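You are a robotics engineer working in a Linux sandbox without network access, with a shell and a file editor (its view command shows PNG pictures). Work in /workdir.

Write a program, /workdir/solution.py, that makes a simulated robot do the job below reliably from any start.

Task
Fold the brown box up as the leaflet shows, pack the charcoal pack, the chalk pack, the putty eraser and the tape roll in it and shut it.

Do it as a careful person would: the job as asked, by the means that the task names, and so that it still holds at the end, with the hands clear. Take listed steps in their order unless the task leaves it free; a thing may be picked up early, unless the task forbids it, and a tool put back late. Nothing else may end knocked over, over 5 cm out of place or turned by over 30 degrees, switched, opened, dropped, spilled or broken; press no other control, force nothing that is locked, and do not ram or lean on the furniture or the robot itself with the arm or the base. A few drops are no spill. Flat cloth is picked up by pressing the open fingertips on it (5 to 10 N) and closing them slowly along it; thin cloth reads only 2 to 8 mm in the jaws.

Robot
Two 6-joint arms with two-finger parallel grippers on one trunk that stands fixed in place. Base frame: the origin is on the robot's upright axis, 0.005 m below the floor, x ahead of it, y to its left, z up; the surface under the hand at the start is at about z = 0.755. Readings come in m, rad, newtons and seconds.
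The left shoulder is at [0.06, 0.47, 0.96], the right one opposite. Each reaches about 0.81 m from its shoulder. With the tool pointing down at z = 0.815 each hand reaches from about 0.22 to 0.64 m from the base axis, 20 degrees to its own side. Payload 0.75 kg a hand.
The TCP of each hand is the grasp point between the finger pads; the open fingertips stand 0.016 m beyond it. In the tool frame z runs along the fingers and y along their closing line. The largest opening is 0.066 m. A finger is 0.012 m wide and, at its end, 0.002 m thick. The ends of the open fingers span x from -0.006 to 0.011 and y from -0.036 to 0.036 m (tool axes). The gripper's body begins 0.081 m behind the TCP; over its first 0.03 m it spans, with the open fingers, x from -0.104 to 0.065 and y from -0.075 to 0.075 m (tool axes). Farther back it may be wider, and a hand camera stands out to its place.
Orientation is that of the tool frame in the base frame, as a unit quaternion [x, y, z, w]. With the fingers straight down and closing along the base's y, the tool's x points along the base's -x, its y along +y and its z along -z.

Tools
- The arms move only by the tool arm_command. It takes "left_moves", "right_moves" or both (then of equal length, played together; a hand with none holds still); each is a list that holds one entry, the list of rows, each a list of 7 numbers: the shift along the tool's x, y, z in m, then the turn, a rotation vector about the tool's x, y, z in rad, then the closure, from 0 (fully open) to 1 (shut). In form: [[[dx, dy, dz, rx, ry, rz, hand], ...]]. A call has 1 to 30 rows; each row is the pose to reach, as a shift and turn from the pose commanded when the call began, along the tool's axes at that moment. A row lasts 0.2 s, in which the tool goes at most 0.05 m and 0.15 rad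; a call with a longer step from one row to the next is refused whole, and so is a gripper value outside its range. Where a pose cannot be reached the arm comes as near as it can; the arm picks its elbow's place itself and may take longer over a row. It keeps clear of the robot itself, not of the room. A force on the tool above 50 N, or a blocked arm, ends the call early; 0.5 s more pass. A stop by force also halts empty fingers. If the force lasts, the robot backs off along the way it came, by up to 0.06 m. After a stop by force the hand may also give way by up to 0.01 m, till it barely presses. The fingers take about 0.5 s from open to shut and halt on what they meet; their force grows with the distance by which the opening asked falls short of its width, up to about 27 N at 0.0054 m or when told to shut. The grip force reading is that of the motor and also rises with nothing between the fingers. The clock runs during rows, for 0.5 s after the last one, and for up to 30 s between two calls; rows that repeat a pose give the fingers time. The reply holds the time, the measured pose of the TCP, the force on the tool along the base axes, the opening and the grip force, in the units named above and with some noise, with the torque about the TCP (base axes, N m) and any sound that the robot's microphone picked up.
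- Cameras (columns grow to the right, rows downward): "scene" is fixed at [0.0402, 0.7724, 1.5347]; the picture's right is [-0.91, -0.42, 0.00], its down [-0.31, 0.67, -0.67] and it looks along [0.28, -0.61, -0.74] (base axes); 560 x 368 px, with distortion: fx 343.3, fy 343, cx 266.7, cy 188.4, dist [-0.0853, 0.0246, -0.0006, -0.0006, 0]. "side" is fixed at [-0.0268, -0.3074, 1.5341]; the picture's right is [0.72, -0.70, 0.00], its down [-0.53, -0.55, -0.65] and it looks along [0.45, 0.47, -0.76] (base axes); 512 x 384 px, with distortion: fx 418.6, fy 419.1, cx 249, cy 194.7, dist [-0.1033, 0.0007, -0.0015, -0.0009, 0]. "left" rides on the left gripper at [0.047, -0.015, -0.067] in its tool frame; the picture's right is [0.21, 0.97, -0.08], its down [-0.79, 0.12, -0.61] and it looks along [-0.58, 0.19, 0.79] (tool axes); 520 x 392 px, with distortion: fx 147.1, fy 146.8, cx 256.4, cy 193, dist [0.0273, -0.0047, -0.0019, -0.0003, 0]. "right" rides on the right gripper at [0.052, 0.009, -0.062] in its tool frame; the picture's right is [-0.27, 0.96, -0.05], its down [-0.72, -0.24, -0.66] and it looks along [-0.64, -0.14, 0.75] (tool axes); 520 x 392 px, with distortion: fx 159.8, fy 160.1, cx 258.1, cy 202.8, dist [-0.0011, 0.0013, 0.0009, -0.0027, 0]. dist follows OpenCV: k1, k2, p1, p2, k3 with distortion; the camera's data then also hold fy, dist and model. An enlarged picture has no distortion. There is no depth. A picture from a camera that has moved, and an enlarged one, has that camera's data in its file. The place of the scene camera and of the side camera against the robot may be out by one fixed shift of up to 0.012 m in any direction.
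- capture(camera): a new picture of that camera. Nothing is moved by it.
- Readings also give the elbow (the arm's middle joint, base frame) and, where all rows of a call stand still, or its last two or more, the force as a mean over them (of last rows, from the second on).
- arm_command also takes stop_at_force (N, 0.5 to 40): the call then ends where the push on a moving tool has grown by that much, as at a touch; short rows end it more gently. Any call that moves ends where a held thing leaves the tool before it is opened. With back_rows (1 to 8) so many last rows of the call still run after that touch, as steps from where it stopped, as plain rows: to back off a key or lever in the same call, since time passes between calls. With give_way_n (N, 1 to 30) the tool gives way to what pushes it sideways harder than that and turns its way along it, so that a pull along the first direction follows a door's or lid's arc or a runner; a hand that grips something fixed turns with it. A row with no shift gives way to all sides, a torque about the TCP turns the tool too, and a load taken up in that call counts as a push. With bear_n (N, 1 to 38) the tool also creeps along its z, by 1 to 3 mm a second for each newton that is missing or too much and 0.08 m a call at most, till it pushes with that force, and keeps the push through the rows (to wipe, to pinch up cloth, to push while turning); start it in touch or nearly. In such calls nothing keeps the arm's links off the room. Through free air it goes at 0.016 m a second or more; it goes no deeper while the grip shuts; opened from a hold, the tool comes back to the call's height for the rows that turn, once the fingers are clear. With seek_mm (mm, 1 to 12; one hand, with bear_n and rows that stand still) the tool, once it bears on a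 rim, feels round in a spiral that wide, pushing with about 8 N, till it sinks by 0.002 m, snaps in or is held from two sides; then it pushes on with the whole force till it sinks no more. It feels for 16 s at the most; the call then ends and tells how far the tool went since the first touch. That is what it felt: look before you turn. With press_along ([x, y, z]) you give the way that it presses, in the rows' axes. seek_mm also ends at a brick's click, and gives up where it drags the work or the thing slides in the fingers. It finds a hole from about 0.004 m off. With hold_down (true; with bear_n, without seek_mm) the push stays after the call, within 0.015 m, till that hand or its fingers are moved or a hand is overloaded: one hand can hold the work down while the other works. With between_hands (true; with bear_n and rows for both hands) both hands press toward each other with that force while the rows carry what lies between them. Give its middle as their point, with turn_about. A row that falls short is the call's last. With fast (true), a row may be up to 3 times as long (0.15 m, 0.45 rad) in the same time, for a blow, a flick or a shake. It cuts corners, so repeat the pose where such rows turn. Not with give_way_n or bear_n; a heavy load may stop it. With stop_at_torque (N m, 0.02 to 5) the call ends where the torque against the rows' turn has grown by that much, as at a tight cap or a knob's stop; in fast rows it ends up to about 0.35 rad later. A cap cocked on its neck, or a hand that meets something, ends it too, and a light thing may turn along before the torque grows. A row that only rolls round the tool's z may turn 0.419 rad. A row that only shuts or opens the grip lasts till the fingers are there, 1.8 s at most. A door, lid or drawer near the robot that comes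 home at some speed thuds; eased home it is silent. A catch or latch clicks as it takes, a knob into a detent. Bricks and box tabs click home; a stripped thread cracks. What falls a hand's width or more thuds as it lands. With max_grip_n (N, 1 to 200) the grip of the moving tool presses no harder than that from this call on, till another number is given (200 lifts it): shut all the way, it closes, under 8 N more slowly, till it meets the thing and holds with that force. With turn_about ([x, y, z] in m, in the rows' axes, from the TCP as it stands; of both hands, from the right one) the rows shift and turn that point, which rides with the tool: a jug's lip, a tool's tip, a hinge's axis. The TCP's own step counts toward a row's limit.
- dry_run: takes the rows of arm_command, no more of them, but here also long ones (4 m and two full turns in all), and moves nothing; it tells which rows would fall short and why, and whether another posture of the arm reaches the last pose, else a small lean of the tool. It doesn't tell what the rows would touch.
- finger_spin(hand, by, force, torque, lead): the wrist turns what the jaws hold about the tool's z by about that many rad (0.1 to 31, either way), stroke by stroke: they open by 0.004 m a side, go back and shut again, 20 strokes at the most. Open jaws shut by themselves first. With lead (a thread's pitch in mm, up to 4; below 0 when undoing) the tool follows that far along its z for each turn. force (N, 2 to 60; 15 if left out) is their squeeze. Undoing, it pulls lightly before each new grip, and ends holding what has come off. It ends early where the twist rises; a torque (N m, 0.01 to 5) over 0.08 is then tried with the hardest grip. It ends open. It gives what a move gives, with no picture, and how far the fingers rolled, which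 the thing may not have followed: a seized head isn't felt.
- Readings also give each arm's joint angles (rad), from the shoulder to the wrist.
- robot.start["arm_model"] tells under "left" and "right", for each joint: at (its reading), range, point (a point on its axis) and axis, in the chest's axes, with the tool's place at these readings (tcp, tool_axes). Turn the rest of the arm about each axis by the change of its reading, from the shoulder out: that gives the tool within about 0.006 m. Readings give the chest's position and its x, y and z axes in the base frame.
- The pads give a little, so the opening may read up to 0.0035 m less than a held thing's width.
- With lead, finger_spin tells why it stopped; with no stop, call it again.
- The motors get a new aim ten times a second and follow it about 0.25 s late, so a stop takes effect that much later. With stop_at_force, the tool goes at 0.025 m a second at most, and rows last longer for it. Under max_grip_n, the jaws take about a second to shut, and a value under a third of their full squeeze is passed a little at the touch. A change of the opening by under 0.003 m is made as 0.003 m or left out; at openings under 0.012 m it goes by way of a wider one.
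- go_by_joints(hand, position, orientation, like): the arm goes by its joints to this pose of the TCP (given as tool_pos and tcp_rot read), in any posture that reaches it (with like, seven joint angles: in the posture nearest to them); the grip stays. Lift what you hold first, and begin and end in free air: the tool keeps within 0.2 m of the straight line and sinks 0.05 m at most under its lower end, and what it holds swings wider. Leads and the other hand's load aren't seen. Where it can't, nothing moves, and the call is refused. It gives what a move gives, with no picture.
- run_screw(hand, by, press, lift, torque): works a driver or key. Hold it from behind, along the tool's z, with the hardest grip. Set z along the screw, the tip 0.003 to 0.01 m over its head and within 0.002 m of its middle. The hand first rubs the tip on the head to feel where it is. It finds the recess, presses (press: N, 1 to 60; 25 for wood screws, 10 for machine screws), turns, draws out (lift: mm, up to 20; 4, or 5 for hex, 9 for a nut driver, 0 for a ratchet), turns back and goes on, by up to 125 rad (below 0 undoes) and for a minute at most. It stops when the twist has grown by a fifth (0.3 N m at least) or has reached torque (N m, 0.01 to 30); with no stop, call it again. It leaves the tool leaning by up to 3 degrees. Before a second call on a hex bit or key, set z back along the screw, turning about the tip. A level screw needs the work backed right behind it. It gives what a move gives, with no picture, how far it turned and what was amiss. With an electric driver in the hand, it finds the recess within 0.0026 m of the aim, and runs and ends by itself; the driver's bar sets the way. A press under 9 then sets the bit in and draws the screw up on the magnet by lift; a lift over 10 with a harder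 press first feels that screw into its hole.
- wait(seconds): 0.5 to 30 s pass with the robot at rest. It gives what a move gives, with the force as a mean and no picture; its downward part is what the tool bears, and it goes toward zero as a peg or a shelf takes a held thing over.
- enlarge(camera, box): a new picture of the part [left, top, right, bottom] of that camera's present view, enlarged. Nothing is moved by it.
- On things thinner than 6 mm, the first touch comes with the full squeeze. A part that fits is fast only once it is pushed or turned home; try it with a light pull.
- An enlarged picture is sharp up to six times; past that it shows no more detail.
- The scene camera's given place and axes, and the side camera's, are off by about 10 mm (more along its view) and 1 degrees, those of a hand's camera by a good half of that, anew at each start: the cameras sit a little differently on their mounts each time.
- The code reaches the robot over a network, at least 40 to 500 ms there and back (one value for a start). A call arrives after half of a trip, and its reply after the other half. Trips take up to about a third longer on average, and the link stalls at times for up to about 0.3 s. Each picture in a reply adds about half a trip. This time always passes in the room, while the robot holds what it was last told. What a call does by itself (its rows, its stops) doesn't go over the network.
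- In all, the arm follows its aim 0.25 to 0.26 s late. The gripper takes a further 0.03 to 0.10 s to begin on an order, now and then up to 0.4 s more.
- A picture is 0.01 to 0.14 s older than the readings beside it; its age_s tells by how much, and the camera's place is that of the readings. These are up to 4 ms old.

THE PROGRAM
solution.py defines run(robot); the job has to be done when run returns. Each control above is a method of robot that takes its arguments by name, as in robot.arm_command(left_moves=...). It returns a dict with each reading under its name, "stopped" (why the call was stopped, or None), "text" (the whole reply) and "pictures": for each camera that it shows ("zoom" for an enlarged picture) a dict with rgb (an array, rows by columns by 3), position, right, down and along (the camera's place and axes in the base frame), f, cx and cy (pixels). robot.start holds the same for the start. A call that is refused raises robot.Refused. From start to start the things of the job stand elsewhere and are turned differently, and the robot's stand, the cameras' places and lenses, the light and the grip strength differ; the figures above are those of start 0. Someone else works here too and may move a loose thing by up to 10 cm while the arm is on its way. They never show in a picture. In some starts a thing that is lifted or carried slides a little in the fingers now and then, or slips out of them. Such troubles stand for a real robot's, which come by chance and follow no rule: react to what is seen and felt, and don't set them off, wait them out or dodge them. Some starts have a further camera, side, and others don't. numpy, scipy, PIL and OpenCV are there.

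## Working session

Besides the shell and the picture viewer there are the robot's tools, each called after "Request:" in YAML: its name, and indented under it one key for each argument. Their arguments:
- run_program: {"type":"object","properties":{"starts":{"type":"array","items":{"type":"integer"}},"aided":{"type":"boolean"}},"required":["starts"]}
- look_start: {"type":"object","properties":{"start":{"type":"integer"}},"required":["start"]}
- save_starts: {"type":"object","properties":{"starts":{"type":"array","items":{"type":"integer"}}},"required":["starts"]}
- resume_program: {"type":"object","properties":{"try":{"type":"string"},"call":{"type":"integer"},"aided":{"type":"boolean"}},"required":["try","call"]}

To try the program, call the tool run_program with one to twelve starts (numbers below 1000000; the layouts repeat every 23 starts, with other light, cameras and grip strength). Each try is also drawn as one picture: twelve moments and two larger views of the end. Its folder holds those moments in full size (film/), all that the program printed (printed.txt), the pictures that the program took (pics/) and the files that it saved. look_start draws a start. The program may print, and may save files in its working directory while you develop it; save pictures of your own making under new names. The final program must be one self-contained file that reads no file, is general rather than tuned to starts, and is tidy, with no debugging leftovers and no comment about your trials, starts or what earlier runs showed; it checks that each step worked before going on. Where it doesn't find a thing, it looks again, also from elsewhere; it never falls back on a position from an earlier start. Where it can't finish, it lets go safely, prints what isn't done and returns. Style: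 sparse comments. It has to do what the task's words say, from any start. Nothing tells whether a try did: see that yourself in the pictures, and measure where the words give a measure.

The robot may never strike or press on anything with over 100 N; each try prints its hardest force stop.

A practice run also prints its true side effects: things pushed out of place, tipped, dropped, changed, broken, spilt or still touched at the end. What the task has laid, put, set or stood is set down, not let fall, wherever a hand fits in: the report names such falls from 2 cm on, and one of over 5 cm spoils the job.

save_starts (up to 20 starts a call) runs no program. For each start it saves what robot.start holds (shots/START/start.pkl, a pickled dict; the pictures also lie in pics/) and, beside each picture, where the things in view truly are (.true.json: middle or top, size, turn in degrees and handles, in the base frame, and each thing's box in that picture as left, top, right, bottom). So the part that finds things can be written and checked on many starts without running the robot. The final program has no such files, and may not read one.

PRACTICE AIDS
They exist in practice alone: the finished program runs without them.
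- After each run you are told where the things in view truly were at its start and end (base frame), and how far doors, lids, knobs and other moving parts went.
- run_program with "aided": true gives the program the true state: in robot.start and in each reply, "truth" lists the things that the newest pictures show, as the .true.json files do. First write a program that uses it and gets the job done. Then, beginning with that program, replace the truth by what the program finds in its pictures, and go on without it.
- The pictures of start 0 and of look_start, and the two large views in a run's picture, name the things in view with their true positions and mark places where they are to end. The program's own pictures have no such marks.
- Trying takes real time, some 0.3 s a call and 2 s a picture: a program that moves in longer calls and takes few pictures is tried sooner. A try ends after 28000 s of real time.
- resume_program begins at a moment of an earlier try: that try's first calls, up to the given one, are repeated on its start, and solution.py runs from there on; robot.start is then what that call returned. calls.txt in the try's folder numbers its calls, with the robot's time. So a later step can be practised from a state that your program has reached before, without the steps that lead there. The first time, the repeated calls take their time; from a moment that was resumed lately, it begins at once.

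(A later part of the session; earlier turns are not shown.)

```bash
cd /workdir && cat src/job.py
```

```text
class Folder(Watcher):
    def __init__(self, robot):
        super().__init__(robot)
        self.keeps = 0.59

    def dwell(self, seconds):
        self.rig.take(self.rig.robot.wait(seconds=seconds))

    def carry(self, goal, lift=0):
        """Slides the box, held in the left hand, to a better place."""
        start, grip = self.box.T, inv(self.box.T) @ raised(self.left.goal, lift)
        P = apply(inv(start), placed(self.box.frames()[EDGE_PANEL], EDGE_POINT))[::4]
        needed, path = min(self.board_distance(apply(start, P)), 15 * MM), []
        for s in np.linspace(0, 1, 7)[1:]:
            T = blend(start, goal, s)
            while self.board_distance(apply(T, P)) < needed:
                T[1, 3] += 3 * MM
            path.append(T @ grip)
        self.rig.move(self.left, path, step=8 * MM)
        self.box = Box(goal, self.box.angles)

    def roll_up(self, name, roll, push, lift=0):
        """Turns the left hand, and with it the clamped panel, about the crease, and lets go."""
        arm, rig, C, T = self.left, self.rig, self.box.crease(name), self.left.goal

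        def turned(angle, height):
            return raised(turn_about(C[:3, 3], C[:3, 1] * angle * DEG) @ T, height)

        rig.move(arm, [turned(a, lift * min(a / 30, 1)) for a in range(5, roll + 1, 5)], step=5 * MM, push=push, rest=12)
        rig.move(arm, [turned(roll - 18, lift / 2)], step=5 * MM, push=push)
        rig.move(arm, [turned(roll - 20, 2)], 52 * MM, rest=1)
        rig.move(arm, [turned(0, 8), turned(0, 75)])

    def pry(self, name):
        """Lifts a flat side by its back ear, gripped edge to edge. With the outer fingertip against the ear, the inner one is over the slit."""
        arm, rig, angle = self.left, self.rig, max(self.box.angles[name], 0) * DEG
        gap = 40.2 * math.cos(angle) - 2.3 * math.sin(angle) + self.chance.uniform(-0.5, 0.3)
        options = [(cost + (55 - roll) / 60, (s, roll)) for cost, s in stances(name, [112], (0, 6, -6)) for roll in (55, 45, 35, 25)]
        here, there = self.box, Box(self.station(FRONT_STATION))
        s, roll = self.choose(arm, options, lambda o: [o[0].at(box, 0, z, t, gap) for box, z, t in (
            (here, 60, -3), (here, 2, -3), (there, 2, 0), (there, 2, o[1] / 2), (there, 6, o[1]))])
        self.approach(arm, s.at(here, 0.5, 1.5, -2.6, gap), (gap + 16) * MM)
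        rig.move(arm, [arm.goal], push=-4 * EZ, rest=1)
        rig.move(arm, [arm.goal], gap * MM, rest=3, max_grip_n=200)
        rig.move(arm, [s.at(here, 3, -1.5, 0, gap)], step=1 * MM, push=-4 * EZ)
        rig.move(arm, [arm.goal], push=-11 * EZ, rest=1)
        rig.move(arm, [arm.goal], (gap - 9) * MM, push=-11 * EZ, rest=3)
        if abs(arm.opening / MM - gap + 2) > 2.5:
            rig.move(arm, [raised(arm.goal, 60)], 50 * MM)
            return 0
        self.carry(there.T, 1)
        self.roll_up(name, roll, -2 * EZ, 2)
        return roll

    def lever(self, name):
        """Raises a lifted side further: one fingertip pins the crease, the other clamps the cut edge."""
        arm, rig, press = self.left, self.rig, -12 * EZ
        x, _, z = apply(inv(self.box.crease(name)), self.box.point(name, name[1] * 136.5, 0)) / MM
        gap = 7 - x + min(z / 6, 3)
        options = [(cost + (50 - roll) / 40, (s, roll)) for cost, s in stances(name, (0, 35, -35, 70, -70)) for roll in (50, 40, 30)]
        s, roll = self.choose(arm, options, lambda o: [o[0].at(self.box, 2, z, t, gap) for z, t in ((60, 0), (2, 0), (2, o[1] / 2), (12, o[1]))])
        self.approach(arm, s.at(self.box, 2, 1.5, -1, gap), gap * MM)
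        rig.move(arm, [arm.goal], push=press, rest=1)
        rig.move(arm, [s.at(self.box, 1, 1.5, -1, gap - 9)], (gap - 24) * MM, push=press, rest=3, max_grip_n=9)
        self.roll_up(name, roll, press)
        return self.box.angles[name] + roll

    def bend_over(self, name):
        """Takes a half-raised side between the fingers and bends it well past upright, as it springs back."""
        arm, rig = self.left, self.rig
        options = [(cost + abs(lean - 15) / 30, (s, lean)) for cost, s in stances(name, (0, 35, -35, 70, -70))
                   for lean in (5, 10, 15, 20) if self.box.angles[name] + lean > 60]
        found = next(self.ranked(arm, options, lambda o: [o[0].at(self.box, 2, z, -o[1], 42) for z in (70, 12)]
                                 + [o[0].gripping(self.box, 16, a) for a in (100, 134)], 30 * MM), None)
        if found is None:
            return self.lever(name)
        s, lean = found
        self.approach(arm, s.at(self.box, 2, 14, -lean, 42), 42 * MM)
        x = 1.5 - 11 * math.tan((lean + 2) * DEG)
        gaps = np.array([30, 24, 18, 14, 10, 6, 3, 0])
        rig.move(arm, [s.at(self.box, x, 11, -lean, max(g, 3)) for g in gaps], gaps * MM, step=2 * MM, rest=2, max_grip_n=22)
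        rig.move(arm, [s.gripping(self.box, 11.5, 85)], step=5 * MM)
        self.box = self.box.bent({name: 85})
        self.carry(self.station(FRONT_STATION))
        rig.move(arm, [s.gripping(self.box, 11.5, a, 5) for a in (100, 115, 125, 135)], step=5 * MM)
        self.dwell(10)
        rig.move(arm, [s.gripping(self.box, 11.5, a, 0) for a in (120, 100, 86)], step=5 * MM)
        self.let_go(arm, 36)
        return 135

    def raise_side(self, name):
        for _ in range(12):
            reached = self.pry(name) if self.box.angles[name] < 12 else self.bend_over(name)
            self.look({name: (max(self.keeps * reached, self.box.angles[name]), 14)})
            if reached == 135 and self.box.angles[name] > 66:
                return
        raise Trouble('a side does not stay up')

    def ridge_holds(self, places, height=47):
        """The side of the shut fingers lies on the doubled front wall; their tips would slide off it."""
        return [(cost + abs(roll + 58) / 60, s.at(self.box, 22, height - 15 * math.tan((66 + roll) * DEG), roll, 0))
                for cost, s in stances('front', places, (0, 12, -12, 24, -24)) for roll in (-45, -52, -58, -66)]

    def flat_holds(self, side):
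        arm = self.right
        holds = [(abs(turn) / 900 + abs(swing) / 300, self.leaning(arm, p, turn, least, rot(EZ * swing * DEG) @ self.toward_shoulder(arm, p)))
                 for p in [self.at(side * u, -182, 1.5) for u in (70, 35, 0, -35)]
                 for least in (0, 15, 30, 45) for turn in (0, 70, -70, 140, -140) for swing in (0, 40, -40)]
        return [(cost + 1 + T[2, 2], T) for cost, T in holds]

    def steady(self, holds, options, poses_of, box=None):
        """Picks one of the options for the left hand, and has the right one hold the box down out of its way."""
        self.park(self.left)
        self.park(self.right)
        option, T = self.choose_both(self.left, options, poses_of, holds, lambda T: [T, raised(T, 50)], box=box)
        self.press_on(self.right, [(0, T)])
        return option

    def press_on(self, arm, holds, force=10):
        T = self.choose(arm, holds, lambda T: [T], 0, Box(self.box.T))
        self.approach(arm, T, 0)
        self.rig.move(arm, [T], push=-force * EZ, rest=1)

    def withdraw(self, arm):
        self.rise(arm, 50)
        self.park(arm)

    def turn_ear(self, name):
        arm, rig, side = self.left, self.rig, name[1]
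        end = side * (1 if name[0] == 'back ear' else -1)
        first, most = self.box.angles[name], min(86 / self.keeps, 155)

        def held(angle, flip, tilt, lift=0):
            T = endwise(self.box, name, side * (8 + lift), end, 35, angle, flip)
            tip, closing = apply(T, TIP), T[:3, 1]
            return turn_about(tip, 0.7 * np.cross(closing, closing * [1, 1, 0])) @ turn_about(tip, closing * tilt * DEG) @ T

        sweep = np.linspace(first, most, 16)
        grip = self.steady(self.flat_holds(-side) if name[0] == 'front ear' else self.ridge_holds((-30, -60)),
                           [(abs(tilt) / 40, (flip, tilt)) for flip in (1, -1) for tilt in (0, 10, -10, 20, -20)],
                           lambda g: [held(first, *g, 50)] + [held(a, *g) for a in sweep[::3]])
        self.approach(arm, held(first, *grip), 24 * MM, 45, 18)
        rig.move(arm, [arm.goal], 0, rest=4, max_grip_n=11)
        rig.move(arm, [held(a, *grip) for a in sweep])
        self.dwell(10)
        rest = most * self.keeps
        rig.move(arm, [held(a, *grip) for a in np.linspace(most, rest + 3, 7)])
        rig.move(arm, [arm.goal], 22 * MM, rest=2)
        self.rise(arm, 55)
        self.withdraw(self.right)
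        self.confirm(name, 76, {name: (rest, 20)})

    def grasp(self, arm, T):
        self.approach(arm, T, 30 * MM, 65, 38)
        self.rig.move(arm, [T], 0, rest=4, max_grip_n=22)
        if not 1 * MM < arm.opening < 13 * MM:
            raise Trouble('a wall of the box is not in the fingers')

    def let_go(self, arm, gap=30):
        self.rig.move(arm, [arm.goal], gap * MM, rest=2)
        self.rise(arm)

    def bring_to(self, wish):
        """Takes the box by a raised side and slides it to where the next step is within reach."""
        here, there = self.box, Box(self.station(wish), self.box.angles)
        move = inv(here.T) @ there.T
        if np.linalg.norm(move[:3, 3]) + 0.1 * abs(move[0, 1]) < 25 * MM:
            return
        options = [(cost + side / 5, s) for side in (-1, 1) for cost, s in stances(('side', side), (30, 0, 60, -30, -60))]
        self.park(self.right)
        s = self.choose(self.left, options, lambda s: [s.gripping(box, r, 89, 0) for box in (here, there) for r in (85, 22)], 30 * MM, Box(here.T))
        self.grasp(self.left, s.gripping(here, 22, here.angles[s.name], 0))
        self.carry(there.T)
        self.let_go(self.left)
        self.look({})

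    def raise_front(self):
        """The left hand lifts the box by its near side, the right one gets under the front wall and pushes it up."""
        arm, rig, side = self.right, self.rig, ('side', -1)
        arc = [(-108, 4), (-84, 4), (-77, 17), (-62, 39), (-44, 54), (-24, 63), (-8, 64), (5, 63)]

        def path(option):
            s, rolls = option
            poses = [s.at(self.box, x, z, np.interp(x, (-88, 0), rolls), 0) for x, z in arc]
            return [raised(poses[0], 50)] + poses

        options = [(abs(tilt) / 100 + abs(along + 76) / 200 + abs(a + 45) / 100 + abs(b + 45) / 100, (Stance('front', along, flip, tilt), (a, b)))
                   for along in (-74, -50) for flip in (1, -1) for tilt in (0, 12, -12, 24, -24)
                   for a, b in ((-45, -45), (-35, -45), (-35, -58), (-30, -70))]
        self.park(self.left)
        poses = path(self.choose(arm, options, path, 0))
        s = self.choose(self.left, stances(side, (20, 45, 70)), lambda s: [s.gripping(self.box, r, 85) for r in (80, 22)], 26 * MM,
                        beside=[arm.solve(T) for T in poses])
        self.approach(arm, poses[1], 0)
        self.grasp(self.left, s.gripping(self.box, 22, self.box.angles[side], 0))
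        upright = s.gripping(self.box, 22, 88, 3)
        rig.move(self.left, [upright, raised(upright, 28)], step=5 * MM)
        rig.move(arm, poses[2:3], step=5 * MM)
        rig.move(self.left, [upright], step=5 * MM, push=-3 * EZ)
        rig.move(arm, poses[3:], step=5 * MM, push=self.way(0, 2, 0))
        self.dwell(10)
        rig.move(arm, poses[:4:-1] + [backed(poses[5], 45)], step=5 * MM)
        self.park(arm)
        self.let_go(self.left)
        self.confirm('front', 43, {'front': (52, 10), 'top': (5, 5), 'inner': (1, 3)})

    def curled(self, angles):
        return self.box.bent(dict(zip(('front', 'top', 'inner'), angles)))

    def crease_inner(self):
        """Bends the inner wall on its own crease; only pushed, it would give at the wall's top instead."""
        arm, rig = self.left, self.rig
        rest = np.array([self.box.angles[k] for k in ('front', 'top', 'inner')])
        front, top = min(rest[0], 30), rest[1] + 11

        def path(option):
            s, most = option
            stages = [rest + [0, 0, max(70 - rest.sum(), 0)], (front + 8, top, 50), (front, top, 75), (front, top, most - front - top)]
            poses = [s.gripping(self.curled(a), 11, a[2], 6 * (a[2] > 45)) for a in stages]
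            return [backed(poses[0], 48)] + poses

        options = [(cost + (148 - most) / 20, (s, most)) for cost, s in stances('inner', (0, 15, -15)) for most in (148, 143, 138, 133)]
        s, most = self.choose(arm, options, path, 10 * MM, box=self.curled((0, 0, 0)))
        poses = path((s, most))
        self.travel(arm, poses[0], 36 * MM)
        rig.settle(arm, 1.5 * MM)
        rig.move(arm, poses[1:2], step=5 * MM)
        rig.move(arm, poses[1:2], 0, rest=5, max_grip_n=22)
        rig.move(arm, poses[2:], step=5 * MM, push=-5 * EZ)
        rig.settle(arm, 2 * MM)
        self.dwell(10)
        inner = self.keeps * (most - front - top)
        rig.move(arm, [s.gripping(self.curled((*rest[:2], inner)), 11, inner, 0)], step=5 * MM)
        rig.move(arm, [arm.goal], 30 * MM, rest=2)
        rig.move(arm, [backed(arm.goal, 50)])
        self.confirm('inner', 44, {'front': (rest[0] - 2, 5), 'top': (rest[1], 3), 'inner': (inner, 12)})

    def sink(self, arm, least, most):
        """Pushes down harder and harder till the hand has got to its goal."""
        for force in range(least, most + 1, 3):
            if arm.error()[2] < -3 * MM:
                self.rig.move(arm, [arm.goal], push=-force * EZ, rest=1)

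    def on_inner(self, angles, radius):
        """x and z, across the front crease, of a spot on the inner wall's outer face."""
        return apply(inv(self.box.crease('front')), self.curled(angles).point('inner', 0, -148.5 - radius, -1.5))[::2] / MM

    def tucking(self, option):
        """Poses and gaps by which the lower finger pushes the front wall upright and the upper one folds the inner wall over the ears."""
        s, last = option
        front, top, inner = (self.box.angles[k] for k in ('front', 'top', 'inner'))
        gaps = [65] * 5
        poses = [s.at(self.box, -27 * math.cos(a * DEG) - 1.5, 27 * math.sin(a * DEG), -55, 65, -1) for a in (front - 12, front + 10, 75, 91)]
        for angle in np.linspace(inner, 132 - top, 6):
            x, z = self.on_inner((90, top, angle), 26)
            roll = min(-math.atan2(z - 27, x + 1.5) / DEG, last)
            gaps.append((x + 1.5) / math.cos(roll * DEG))
            poses.append(s.at(self.box, x, z, roll, gaps[-1]))
        return [backed(poses[0], 60)] + poses, np.array(gaps) * MM

    def tuck_inner(self, option):
        arm, rig = self.right, self.rig
        poses, gaps = self.tucking(option)
        self.travel(arm, poses[0], gaps[0])
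        rig.move(arm, poses[1:2])
        rig.settle(arm, 2 * MM)
        rig.move(arm, poses[2:6], gaps[2:6], step=4 * MM, push=self.way(0, 1.5, 0), max_grip_n=12)
        rig.move(arm, poses[6:], gaps[6:], step=2 * MM, push=-6 * EZ, rest=1)
        self.sink(arm, 9, 15)
        self.rise(self.left, 70)
        tip = apply(inv(self.box.crease('front')) @ arm.tool, TIP - EY * option[0].flip * arm.opening / 2)
        self.box = Box(pose(None, self.way(0, tip[0] + HALF_CARD)) @ self.box.T, self.curled((90, 18, 114)).angles)

    def pinching(self, option):
        s, roll = option
        arc = [self.on_inner((90, 20, inner), 37) for inner in (100, 112, 122, 130)]
        return [s.at(self.box, x, z, roll, x + 6) for x, z in arc] + [s.at(self.box, 9, 17, 8, 10)], [(x + 6) * MM for x, _ in arc]

    def pinch_front(self, option):
        """Takes the doubled wall over from the right hand. Rolling inward draws the inner wall down, which bends the wall's top."""
        arm, right, rig = self.left, self.right, self.rig
        poses, gaps = self.pinching(option)
        self.approach(arm, poses[0], gaps[0], 45, 10)
        rig.move(arm, poses[1:4], gaps[1:], step=3 * MM, push=-2 * EZ)
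        self.sink(arm, 5, 11)
        for force, roll in zip((9, 15, 22, 200), np.linspace(option[1], 8, 4)):
            gap = max(arm.opening / MM - 5, 10)
            rig.move(arm, [option[0].at(self.box, gap - 1.5, 17, roll, gap)], 2 * MM, step=2 * MM, push=-3 * EZ, rest=3, max_grip_n=force)
            if force == 9:
                rig.move(right, [raised(right.goal, 6)], right.gap + 12 * MM, rest=1)
                rig.move(right, [backed(right.goal, 60)])
            if arm.opening < 10.3 * MM:
                break
        if not 6 * MM < arm.opening < 16 * MM:
            raise Trouble('the inner wall does not go down')
        rig.move(arm, [arm.goal], push=-4 * EZ, rest=1, max_grip_n=6 if arm.opening < 10.5 * MM else 11)

    def lock_front(self):
        """The right hand folds the inner wall over the ears, the left one pinches it flat, the right one presses the tabs home."""
        arm, right, rig = self.left, self.right, self.rig
        self.park(arm)
        options = [(cost - last / 30, (s, last)) for cost, s in stances('front', (-72, -55), (0, 8, -8, 16, -16)) for last in (-32, -37, -42, -47)]
        pinch, tuck = self.choose_both(arm, [(cost + (roll + 14) / 15, (s, roll)) for cost, s in stances('front', (40, 56, 72), (0, 10, 20, -10)) for roll in (-14, -7, 0)],
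                                       lambda o: self.pinching(o)[0], options, lambda o: self.tucking(o)[0], box=self.curled((90, 57, 123)))
        self.press_on(arm, [(abs(turn) / 900, self.leaning(arm, self.at(-20, 40, 1.5), turn)) for turn in (0, 90, -90)], 20)
        self.tuck_inner(tuck)
        rig.heard = ''
        self.pinch_front(pinch)
        self.box = self.curled((90, 57, 123))
        if 'click' not in rig.heard:
            ridges = [(cost, T) for cost, T in self.ridge_holds((-55, -70), 52) if self.can_push(right, T, 42 * self.way(0, 0.2, -1))]
            ridge = self.choose(right, ridges, lambda T: [raised(T, 40), T], 0)
            self.approach(right, raised(ridge, 8), 0, 30, 4)
            for force in range(12, 61, 6):
                push = force * self.way(0, 0.2, -1)
                if 'click' in rig.heard or np.linalg.norm(right.force) > 40 or right.error()[2] > 15 * MM or not self.can_push(right, ridge, push):
                    break
                rig.move(right, [ridge], step=3 * MM, push=push, rest=2)
            if 'click' in rig.heard:
                rig.move(arm, [arm.goal], 24 * MM, rest=3)
            rig.move(right, [ridge], push=-10 * EZ)
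        self.withdraw(right)
        rig.move(arm, [pinch[0].at(self.box, 40, 20, 0, 60)], 60 * MM, step=3 * MM, rest=2)
        self.rise(arm, 70)
        if 'click' not in rig.heard:
            self.look({'front': (55, 12), 'top': (40, 15), 'inner': (70, 12)})
            raise Trouble('the tabs of the front wall did not click')
        self.box = self.box.bent({(name, side): 89 for name in ('side', 'front ear') for side in (-1, 1)})
        self.look({'front': (89.5, 1), 'top': (88, 2), 'inner': (91, 2)})

    def raise_back(self):
        """Tips the box over its back crease by the front wall, so that the table bends the back wall up."""
        arm, rig = self.left, self.rig

        def tipped(s, box, angle):
            C = box.crease('back')
            return raised(turn_about(C[:3, 3], -C[:3, 1] * angle * DEG) @ s.gripping(box, 16, 90, min(angle / 3, 6)) @ pose(None, s.flip * 3.5 * MM * EY), 3)

        here = self.box
        options = [(cost + abs(y - LID_STATION[1]) * 8 + (88 - most) / 30, (s, there, most)) for y in LID_STATION[1] + np.array([0, 0.04, 0.08, 0.13])
                   for there in [Box(self.station((LID_STATION[0], y)), here.angles)] for cost, s in stances('front', [0], (0, 10, -10)) for most in (88, 78, 68)]
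        s, there, most = self.choose(arm, options, lambda o: [raised(tipped(o[0], here, 0), 60)] + [tipped(o[0], o[1], a) for a in np.linspace(0, o[2], 5)],
                                     20 * MM, Box(here.T))
        self.grasp(arm, raised(tipped(s, here, 0), -3))
        self.carry(there.T)
        rig.move(arm, [tipped(s, there, a) for a in np.linspace(0, most, 12)], max_grip_n=200)
        self.dwell(10)
        rig.move(arm, [tipped(s, there, a) for a in np.linspace(most, 0, 12)])
        rig.move(arm, [raised(arm.goal, -4)], step=2 * MM, push=-2 * EZ)
        self.let_go(arm)
        self.confirm('back', 14, {'back': (self.keeps * most - 20, 9), 'lid': (0, 3)}, ['base', 'back'])

    def pinch(self, T, gap=30, short=32):
        """Slides the left hand's fingers over a panel's edge and shuts them."""
        arm, rig = self.left, self.rig
        self.travel(arm, backed(T, short), gap * MM)
        rig.settle(arm, 1.5 * MM)
        rig.move(arm, [T], step=4 * MM)
        rig.settle(arm, 1.5 * MM)
        rig.move(arm, [T], 0, rest=5, max_grip_n=22)
        if not 1 * MM < arm.opening < 8 * MM:
            raise Trouble('a panel of the box is not in the fingers')

    def unpinch(self):
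        self.rig.move(self.left, [self.left.goal], 26 * MM, rest=2)
        self.rig.move(self.left, [backed(self.left.goal, 35)])

    def start_wing(self, name):
        """Takes a flat wing by its end while the lid stands in the air, and turns it up."""
        def path(option):
            s, lead = option
            poses = [s.gripping(self.box, 22, self.box.angles[name], lead)] + [s.gripping(self.box, 22, a, 6) for a in (45, 70, 90, 105)]
            return [backed(poses[0], 36)] + poses

        options = [(abs(tilt - 75) / 100 + lead / 50, (Stance(name, 60, flip, tilt * name[1]), lead))
                   for flip in (1, -1) for tilt in (85, 75, 65, 55) for lead in (0, 12, 24)]
        poses = path(self.steady(self.ridge_holds((-30, -60)), options, path))
        self.pinch(poses[1], 30, 36)
        self.rig.move(self.left, poses[2:], step=5 * MM)
        self.dwell(5)
        self.rig.move(self.left, [poses[3]], step=5 * MM)
        self.unpinch()
        self.withdraw(self.right)
        self.confirm(name, 40, {'back': (self.box.angles['back'], 4), name: (self.keeps * 107, 14)})

    def fold_wing(self, name, most=162):
        """Lays the lid on the table and bends a wing far over, as it springs back."""
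        arm, rig, flat = self.left, self.rig, self.box.bent({'back': 0, 'lid': 0})

        def path(option):
            s, lead, last = option
            first = s.gripping(self.box, 24, self.box.angles[name], lead)
            return ([backed(first, 32), first, s.gripping(self.box, 24, 80)] + [s.gripping(flat, 24, a, 6) for a in (95, 112, last - 6)]
                    + [s.gripping(flat, 24, a, last - a) for a in np.linspace(last - 6, most, 4)[1:]])

        options = [(cost + abs(lead - 10) / 60 + (136 - last) / 20, (s, lead, last))
                   for cost, s in stances(name, (20, 50, -10), (0, 10, -10, 20, -20)) for lead in (0, 10, 20, 30) for last in (136, 130)]
        option = self.choose(arm, options, path, 10 * MM, flat.bent({name: 0}))
        poses = path(option)
        self.pinch(poses[1])
        rig.move(arm, poses[2:6], step=5 * MM, push=-2 * EZ)
        rig.move(arm, poses[6:], step=3 * MM, push=-12 * EZ, rest=1, max_grip_n=12)
        self.dwell(10)
        rest = self.keeps * most
        rig.move(arm, [poses[5], poses[4], option[0].gripping(self.box.bent({'back': self.box.angles['back'] - 1}), 24, rest + 2, 0)], step=5 * MM)
        self.unpinch()
        self.confirm(name, 86, {'back': (self.box.angles['back'], 4), name: (rest, 8)})

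    def fold_flap(self):
        """The flap is bent only a little past square: its spring is what will hold the lid shut."""
        def path(option):
            s, lead = option
            poses = [s.gripping(self.box, 22, self.box.angles['flap'], lead)] + [s.gripping(self.box, 22, a, 6) for a in (56, 80, 98)]
            return [backed(poses[0], 32)] + poses

        options = [(cost + abs(lead - 10) / 60, (s, lead)) for cost, s in stances('flap', (0, 30, -30)) for lead in (0, 10, 20, 30)]
        poses = path(self.choose(self.left, options, path, 10 * MM))
        self.pinch(poses[1])
        self.rig.move(self.left, poses[2:], step=5 * MM)
        self.dwell(5)
        self.rig.move(self.left, poses[3:1:-1], step=5 * MM)
        self.unpinch()
        self.confirm('flap', 46, {'back': (self.box.angles['back'], 4), 'flap': (self.keeps * 100, 12)})
```

```bash
cd /workdir && cat src/shut.py src/plan.py && cat logs.sh && ls runs/066_start3 runs/064_start3
```

```text
class Closer(Loader):
    def ajar(self, opening, flap=None):
        """The box with its lid this many degrees short of shut."""
        return self.box.bent({'back': min(180 - opening, 90), 'lid': max(90 - opening, 0), 'flap': flap or self.box.angles['flap']})

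    def on_lid(self, s, opening, off=0):
        place = self.ajar(opening).point('lid', 0, np.interp(opening, (40, 110), (255, 300)), -1.5 - off)
        x, _, z = apply(inv(self.box.crease('back')), place) / MM
        return s.at(self.box, x, z, np.interp(opening, (25, 90, 155), (-25, -38, -62)), 0)

    def on_flap(self, s, roll, opening, flap, off=0):
        """The lower fingertip lies on the flap, the upper one covers the lid."""
        x, _, z = apply(inv(self.box.crease('front')), self.ajar(opening, flap).point('flap', 0, 346, -1.5 - off)) / MM
        gap = (22 * math.sin(flap * DEG) + np.interp(flap, (75, 90), (5, 2))) / math.sin((opening - roll) * DEG)
        return s.at(self.box, x, z, roll, gap, -1), gap * MM

    def shut(self):
        rig, left, right = self.rig, self.left, self.right
        first, rest = 180 - self.box.angles['back'] - self.box.angles['lid'], self.box.angles['flap']

        def pushing(s):
            return [backed(self.on_lid(s, first, 22), 35), self.on_lid(s, first, 22)] + [self.on_lid(s, a) for a in (*np.linspace(first, 40, 10), 20)]

        def catching(grip):
            return [self.on_flap(*grip, *stage)[0] for stage in ((24, rest, 20), (23, rest, 6), (19, rest + 3))]

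        def backing(option):
            s, roll = option
            return [s.at(self.box, x, z, roll, 0) for x, z in ((-22, 75), (-22, 36), (-2.5, 36))]

        poses = pushing(self.steady(self.ridge_holds((0, -30)), stances('back', [0]), pushing, Box(self.box.T)))
        self.travel(left, poses[0], 0)
        rig.move(left, poses[1:-1])
        rig.move(right, [raised(right.goal, 12), backed(raised(right.goal, 12), 60)], step=5 * MM)
        rig.move(left, poses[-1:], step=5 * MM)
        self.box = self.ajar(20)
        grip = self.choose(right, [(cost - roll / 12, (s, roll)) for cost, s in stances('front', (0, -20), (0, 10, -10)) for roll in range(-20, -61, -5)], catching, 35 * MM)
        poses = catching(grip)
        self.travel(right, poses[0], self.on_flap(*grip, 19, rest)[1])
        rig.move(right, poses[1:2])
        rig.settle(right)
        rig.move(right, poses[2:], step=3 * MM)
        self.rise(left, 40)
        options = [(cost + abs(roll + 40) / 60, (s, roll)) for cost, s in stances('back', [grip[0].along]) for roll in (-30, -40, -50)]
        behind = backing(self.choose(left, options, backing, 0))
        self.travel(left, behind[0], 0)
        rig.move(left, behind[1:2])
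        rig.settle(left)
        rig.move(left, behind[2:], step=3 * MM)
        for opening, flap in [*zip(np.linspace(19, 16, 8), np.linspace(rest + 6, 106, 8)), (15, 107), (13.5, 107), (12, 106), (10, 104), (8, 102)]:
            push = self.way(0, 3.5 * min((flap - rest) / (100 - rest), 1))
            rig.steer({right: (*self.on_flap(*grip, opening, flap), push), left: (behind[2], 0, -push)})
        rig.move(left, behind[1::-1], step=5 * MM)
        rig.move(right, [shifted(right.goal, np.r_[self.way(0, -30, 25) * MM, 0, 0, 0])], step=3 * MM)
        self.box = self.ajar(9, 95)
        self.withdraw(right)
        self.press_lid()

    def press_lid(self):
        arm, spot = self.left, self.at(0, -62, 46.5)
        T = self.choose(arm, [(abs(turn) / 900, self.leaning(arm, spot, turn)) for turn in (0, 90, -90)], lambda T: [raised(T, 70), T], 0)
        self.approach(arm, T, 0, 70, 40)
        for force in (2, 4, 6, 9, 12, 16):
            if arm.error()[2] > -1 * MM:
                break
            self.rig.move(arm, [T], push=-force * EZ, rest=1)
        self.dwell(10)
        self.box = self.ajar(0, 88)
        self.withdraw(arm)


def hand_spheres():
    """x, y, z, radius in the tool frame, and how far each moves along y with the finger gap."""
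    spheres = []
    for depth, r in ((1, 1), (8, 2.5), (17, 4), (28, 6), (42, 8), (58, 11), (76, 15)):
        for x in (r - np.clip(2.3 + 0.384 * depth, 6, 28), np.clip(7.3 + 0.23 * depth, 11, 23) - r):
            spheres += [(x, f * (0.123 * depth + r), 16 - depth, r, f * 500) for f in (-1, 1)]
    spheres += [(x, y, -96, 16, 0) for x in (-16, 16) for y in (-60, -36, -12, 12, 36, 60)]
    spheres += [(-52, 0, -108, 20, 0), (-90, 0, -112, 31, 0), (52, 0, -73, 17, 0)] + [(0, 0, z, 38, 0) for z in (-135, -168, -200)]
    return np.array(spheres) * MM


SPHERES = hand_spheres()
FINGER_ENDS, FINGERS = 12, 28
TRUNK_FRONT, TRUNK_TOP = 0.19, 0.86


def solid_distance(frames, low, high, points):
    local = (points - frames[:, None, :3, 3]) @ frames[:, :3, :3]
    return np.linalg.norm(np.maximum(np.maximum(low[:, None] - local, local - high[:, None]), 0), axis=2).min(0)


def trunk_distance(points):
    return np.hypot(np.maximum(points[:, 0] - TRUNK_FRONT, 0), np.maximum(points[:, 2] - TRUNK_TOP, 0))


def raised(T, height):
    return pose(None, EZ * height * MM) @ T


def backed(T, distance):
    return T @ pose(None, -EZ * distance * MM)


class Mover:
    """Moves the arms clear of the table, the trunk, the box, the things and each other."""

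    def __init__(self, robot):
        self.rig = Rig(robot)
        self.left, self.right = self.rig.left, self.rig.right
        self.box = self.board = None
        self.things = {}
        self.far_limit = 0.63
        self.chance = np.random.default_rng(0)

    def other(self, arm):
        return self.right if arm is self.left else self.left

    @property
    def table(self):
        return self.box.T[2, 3] - HALF_CARD

    @staticmethod
    def shape(arm, q, gap):
        T, _, joints = arm.kin.chain(q)
        hand = apply(T, SPHERES[:, :3] + np.outer(SPHERES[:, 4] * gap, EY))
        forearm = joints[3] + np.outer(np.linspace(0.1, 1, 8), joints[2] - joints[3])
        return np.vstack([hand, forearm, apply(T, arm.load)]), np.r_[SPHERES[:, 3], np.full(8, 0.046), np.zeros(len(arm.load))]

    def clearance_test(self, arm, touching=False, box=None, beside=None):
        """Gives the least distance of a posture from all obstacles. When touching, the fingers may meet box and table."""
        other = self.other(arm)
        there, radii = map(np.concatenate, zip(*[self.shape(other, q, FULL_GAP) for q in beside or [other.aim]]))
        frames = (box or self.box).frames()
        solids = [*self.things.values(), self.board or Thing(pose(), np.zeros(3))]
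        things, sizes = np.array([t.T for t in solids]), np.array([t.size for t in solids]) / 2
        ends, fingers = (FINGER_ENDS, FINGERS) if touching else (0, 0)

        def clearance(q, gap):
            P, r = self.shape(arm, q, gap)
            height = P[:, 2] - self.table
            return min((height - r)[ends:].min() + 0.01 * touching,
                       (trunk_distance(P) - r).min(),
                       (self.far_limit + 0.25 * height - P[:, 0] - r).min(),
                       (np.linalg.norm(P[:, None] - there, axis=2) - r[:, None] - radii).min() - 0.012,
                       (solid_distance(frames, PANEL_LOW, PANEL_HIGH, P[fingers:]) - r[fingers:]).min(),
                       (solid_distance(things, -sizes, sizes, P[ends:]) - r[ends:] - 0.01 * (r[ends:] > 0.0155)).min())
        return clearance

    def can_push(self, arm, T, push):
        """A push takes a command well beyond the pose, and that too has to stay clear of the trunk."""
        if arm.kin.margin(T) <= 0:
            return False
        P, r = self.shape(arm, arm.solve(T) + arm.torque(arm.solve(T), push) / arm.STIFFNESS, 0)
        return (trunk_distance(P) - r).min() > -0.005

    def ease(self, arm, poses, gap, clearance):
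        """1 if the arm gets through these poses with room to spare, below 0 if it does not."""
        score, last = 1.0, None
        for T in poses:
            margin = arm.kin.margin(T)
            if margin < 0.08:
                return -1.0
            q = arm.kin.inverse(T)
            if last is not None and np.abs(q - last).max() > 1.6:
                return -1.0
            score, last = min(score, (margin - 0.08) / 0.25, clearance(q, gap) / 0.012), q
        return score

    def ranked(self, arm, options, poses_of, gap=FULL_GAP, box=None, beside=None, touching=True):
        """options: (cost, option). Yields those whose poses the arm gets through, cheap and easy ones first."""
        clearance = self.clearance_test(arm, touching, box, beside)
        found = []
        for cost, option in sorted(options, key=lambda o: o[0]):
            while found and found[-1][0] >= 1 - cost:
                yield found.pop()[1]
            score = self.ease(arm, poses_of(option), gap, clearance)
            if score > 0:
                found = sorted(found + [(score - cost, option)], key=lambda o: o[0])
        yield from (option for _, option in reversed(found))

    def choose(self, arm, *args, **keys):
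        for option in self.ranked(arm, *args, **keys):
            return option
        raise OutOfReach(f'no posture of the {arm.name} arm suits this step')

    def choose_both(self, arm, options, poses_of, other_options, other_poses_of, meanwhile=slice(None), box=None):
        """An option for each arm such that the other one keeps clear of this one's poses."""
        for option in self.ranked(arm, options, poses_of, 25 * MM, box):
            beside = [arm.solve(T) for T in poses_of(option)[meanwhile]]
            for second in self.ranked(self.other(arm), other_options, other_poses_of, 0, box, beside):
                return option, second
        raise OutOfReach('the hands are in each other\'s way')

    def home(self, arm):
        return hand_pose(arm.kin.shoulder + [0.2, 0.17 * arm.kin.sense, 0.13], EY)

    def travel(self, arm, T, gap=None):
        gap = arm.gap if gap is None else gap
        clearance, wide = self.clearance_test(arm), max(gap, arm.gap)
        q0, q1 = arm.aim, arm.solve(T)
        needed = min(0.02, clearance(q0, wide) - 0.002, clearance(q1, wide) - 0.002)

        def free(a, b):
            n = 2 + int(np.linalg.norm((b - a) * [1, 1, 1, 0.5, 0.5, 0.3]) / 0.03)
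            return all(clearance(a + (b - a) * i / n, wide) >= needed for i in range(n, 0, -1))

        def detours(X):
            poses = [raised(X, max(0, self.table + level - X[2, 3]) / MM) for level in (0.08, 0.13, 0.2, 0.3)] + [backed(X, 60), self.home(arm)]
            poses += [shifted(raised(X, 60), self.chance.normal(0, 1, 6) * np.repeat([0.05, 0.25], 3) * (1 + i / 60)) for i in range(90)]
            return (arm.kin.inverse(X) for X in poses if arm.kin.margin(X) > 0.03)

        if free(q0, q1):
            return self.rig.swing(arm, [q1], gap)
        outward, inward = [q0], [q1]
        for a, b in zip(detours(arm.goal), detours(T)):
            pairs = []
            if free(q0, a):
                pairs, outward = [(a, q) for q in inward[:12]], outward + [a]
            if free(q1, b):
                pairs, inward = pairs + [(q, b) for q in outward[:12]], inward + [b]
            for pair in pairs:
                if free(*pair):
                    return self.rig.swing(arm, [*pair, q1], gap)
        raise OutOfReach(f'the {arm.name} arm finds no free way')

    def park(self, arm):
        if not np.allclose(arm.goal, self.home(arm), atol=1e-3):
            self.travel(arm, self.home(arm), FULL_GAP)
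        self.rig.refresh(arm)

    def approach(self, arm, T, gap, distance=55, short=8):
        self.travel(arm, raised(T, distance), gap)
        self.rig.move(arm, [raised(T, short)])
        self.rig.settle(arm, axes=(1, 1, 0.5))
        self.rig.move(arm, [T], step=3 * MM)

    def touch(self, arm, T):
        """Feels down for the surface near this pose; gives the arm's readings for the lowest point of the fingertips."""
        self.approach(arm, raised(T, 8), 0, 45, 6)
        free = arm.error()[2]
        for height in np.arange(5.5, -15, -2.5):
            self.rig.move(arm, [raised(T, height)])
            if free - arm.error()[2] > 3.5 * MM:
                break
        corners = apply(arm.read, np.array([(x, y, 16) for x in (-6, 11) for y in (-2, 2)]) * MM)
        found = arm, arm.q, corners[apply(arm.correction(arm.q), corners)[:, 2].argmin()]
        self.rise(arm, 50)
        return found

    def rise(self, arm, height=60):
        self.rig.move(arm, [raised(arm.goal, height)])

    @staticmethod
    def toward_shoulder(arm, point):
        return unit((arm.kin.shoulder - point) * [1, 1, 0])

    def leaning(self, arm, tip, turn=0.0, least=0.0, way=None):
        """Fingertips at tip, the wrist leaning toward the shoulder as little as the reach allows; turn rolls the hand."""
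        way = self.toward_shoulder(arm, tip) if way is None else way
        for lean in np.arange(least, 76, 1.5):
            R = hand_pose(tip, np.cross(way, EZ), way * lean * DEG)[:3, :3] @ rot(EZ * turn * DEG)
            T = pose(R, tip - R @ TIP)
            if np.linalg.norm(T[:3, 3] - R[:, 2] * arm.kin.HAND - arm.kin.shoulder) < 0.586:
                break
        return T
n=$(ls -d /workdir/runs/*/ | sort | tail -1 | sed 's/.*runs.\([0-9]*\)_.*/\1/'); for d in /workdir/runs/${n}_*; do echo "== $(basename $d)"; grep -E "${1:-.}" $d/log.txt | tail -n ${2:-200} | cut -c1-${3:-200}; done
runs/064_start3:
calls.txt
ck_00.txt
ck_01.txt
ck_02.txt
ck_03.txt
ck_04.txt
ck_05.txt
ck_06.txt
ck_07.txt
ck_08.txt
ck_09.txt
ck_10.txt
ck_11.txt
ck_12.txt
ck_13.txt
ck_14.txt
ck_15.txt
ck_16.txt
ck_17.txt
ck_18.txt
ck_19.txt
ck_20.txt
ck_end.txt
film
film.png
log.txt
look0092.pkl
look0117.pkl
look0143.pkl
look0155.pkl
look0169.pkl
look0193.pkl
look0211.pkl
look0230.pkl
look0248.pkl
look0268.pkl
look0283.pkl
look0303.pkl
look0322.pkl
look0340.pkl
look0359.pkl
look0378.pkl
look0398.pkl
look0418.pkl
look0436.pkl
look0453.pkl
look0477.pkl
look0489.pkl
look0513.pkl
look0531.pkl
look0549.pkl
look0576.pkl
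look0602.pkl
look0630.pkl
look0646.pkl
look0693.pkl
look0738.pkl
look0765.pkl
look0791.pkl
look0810.pkl
look0832.pkl
look0859.pkl
look0874.pkl
look0891.pkl
look0905.pkl
look0919.pkl
look0925.pkl
look0951.pkl
look0982.pkl
look1010.pkl
look1038.pkl
pics
printed.txt
rec.pkl
s1103_end_scene.png
solution.py
survey.pkl
things0043.pkl
things0931.pkl
things0957.pkl
things0988.pkl
things1016.pkl
things1044.pkl

runs/066_start3:
calls.txt
ck_end.txt
film
film.png
log.txt
pics
printed.txt
rec.pkl
s647_x_scene.png
s648_x_side.png
s649_x_right.png
s650_x_left.png
solution.py
```

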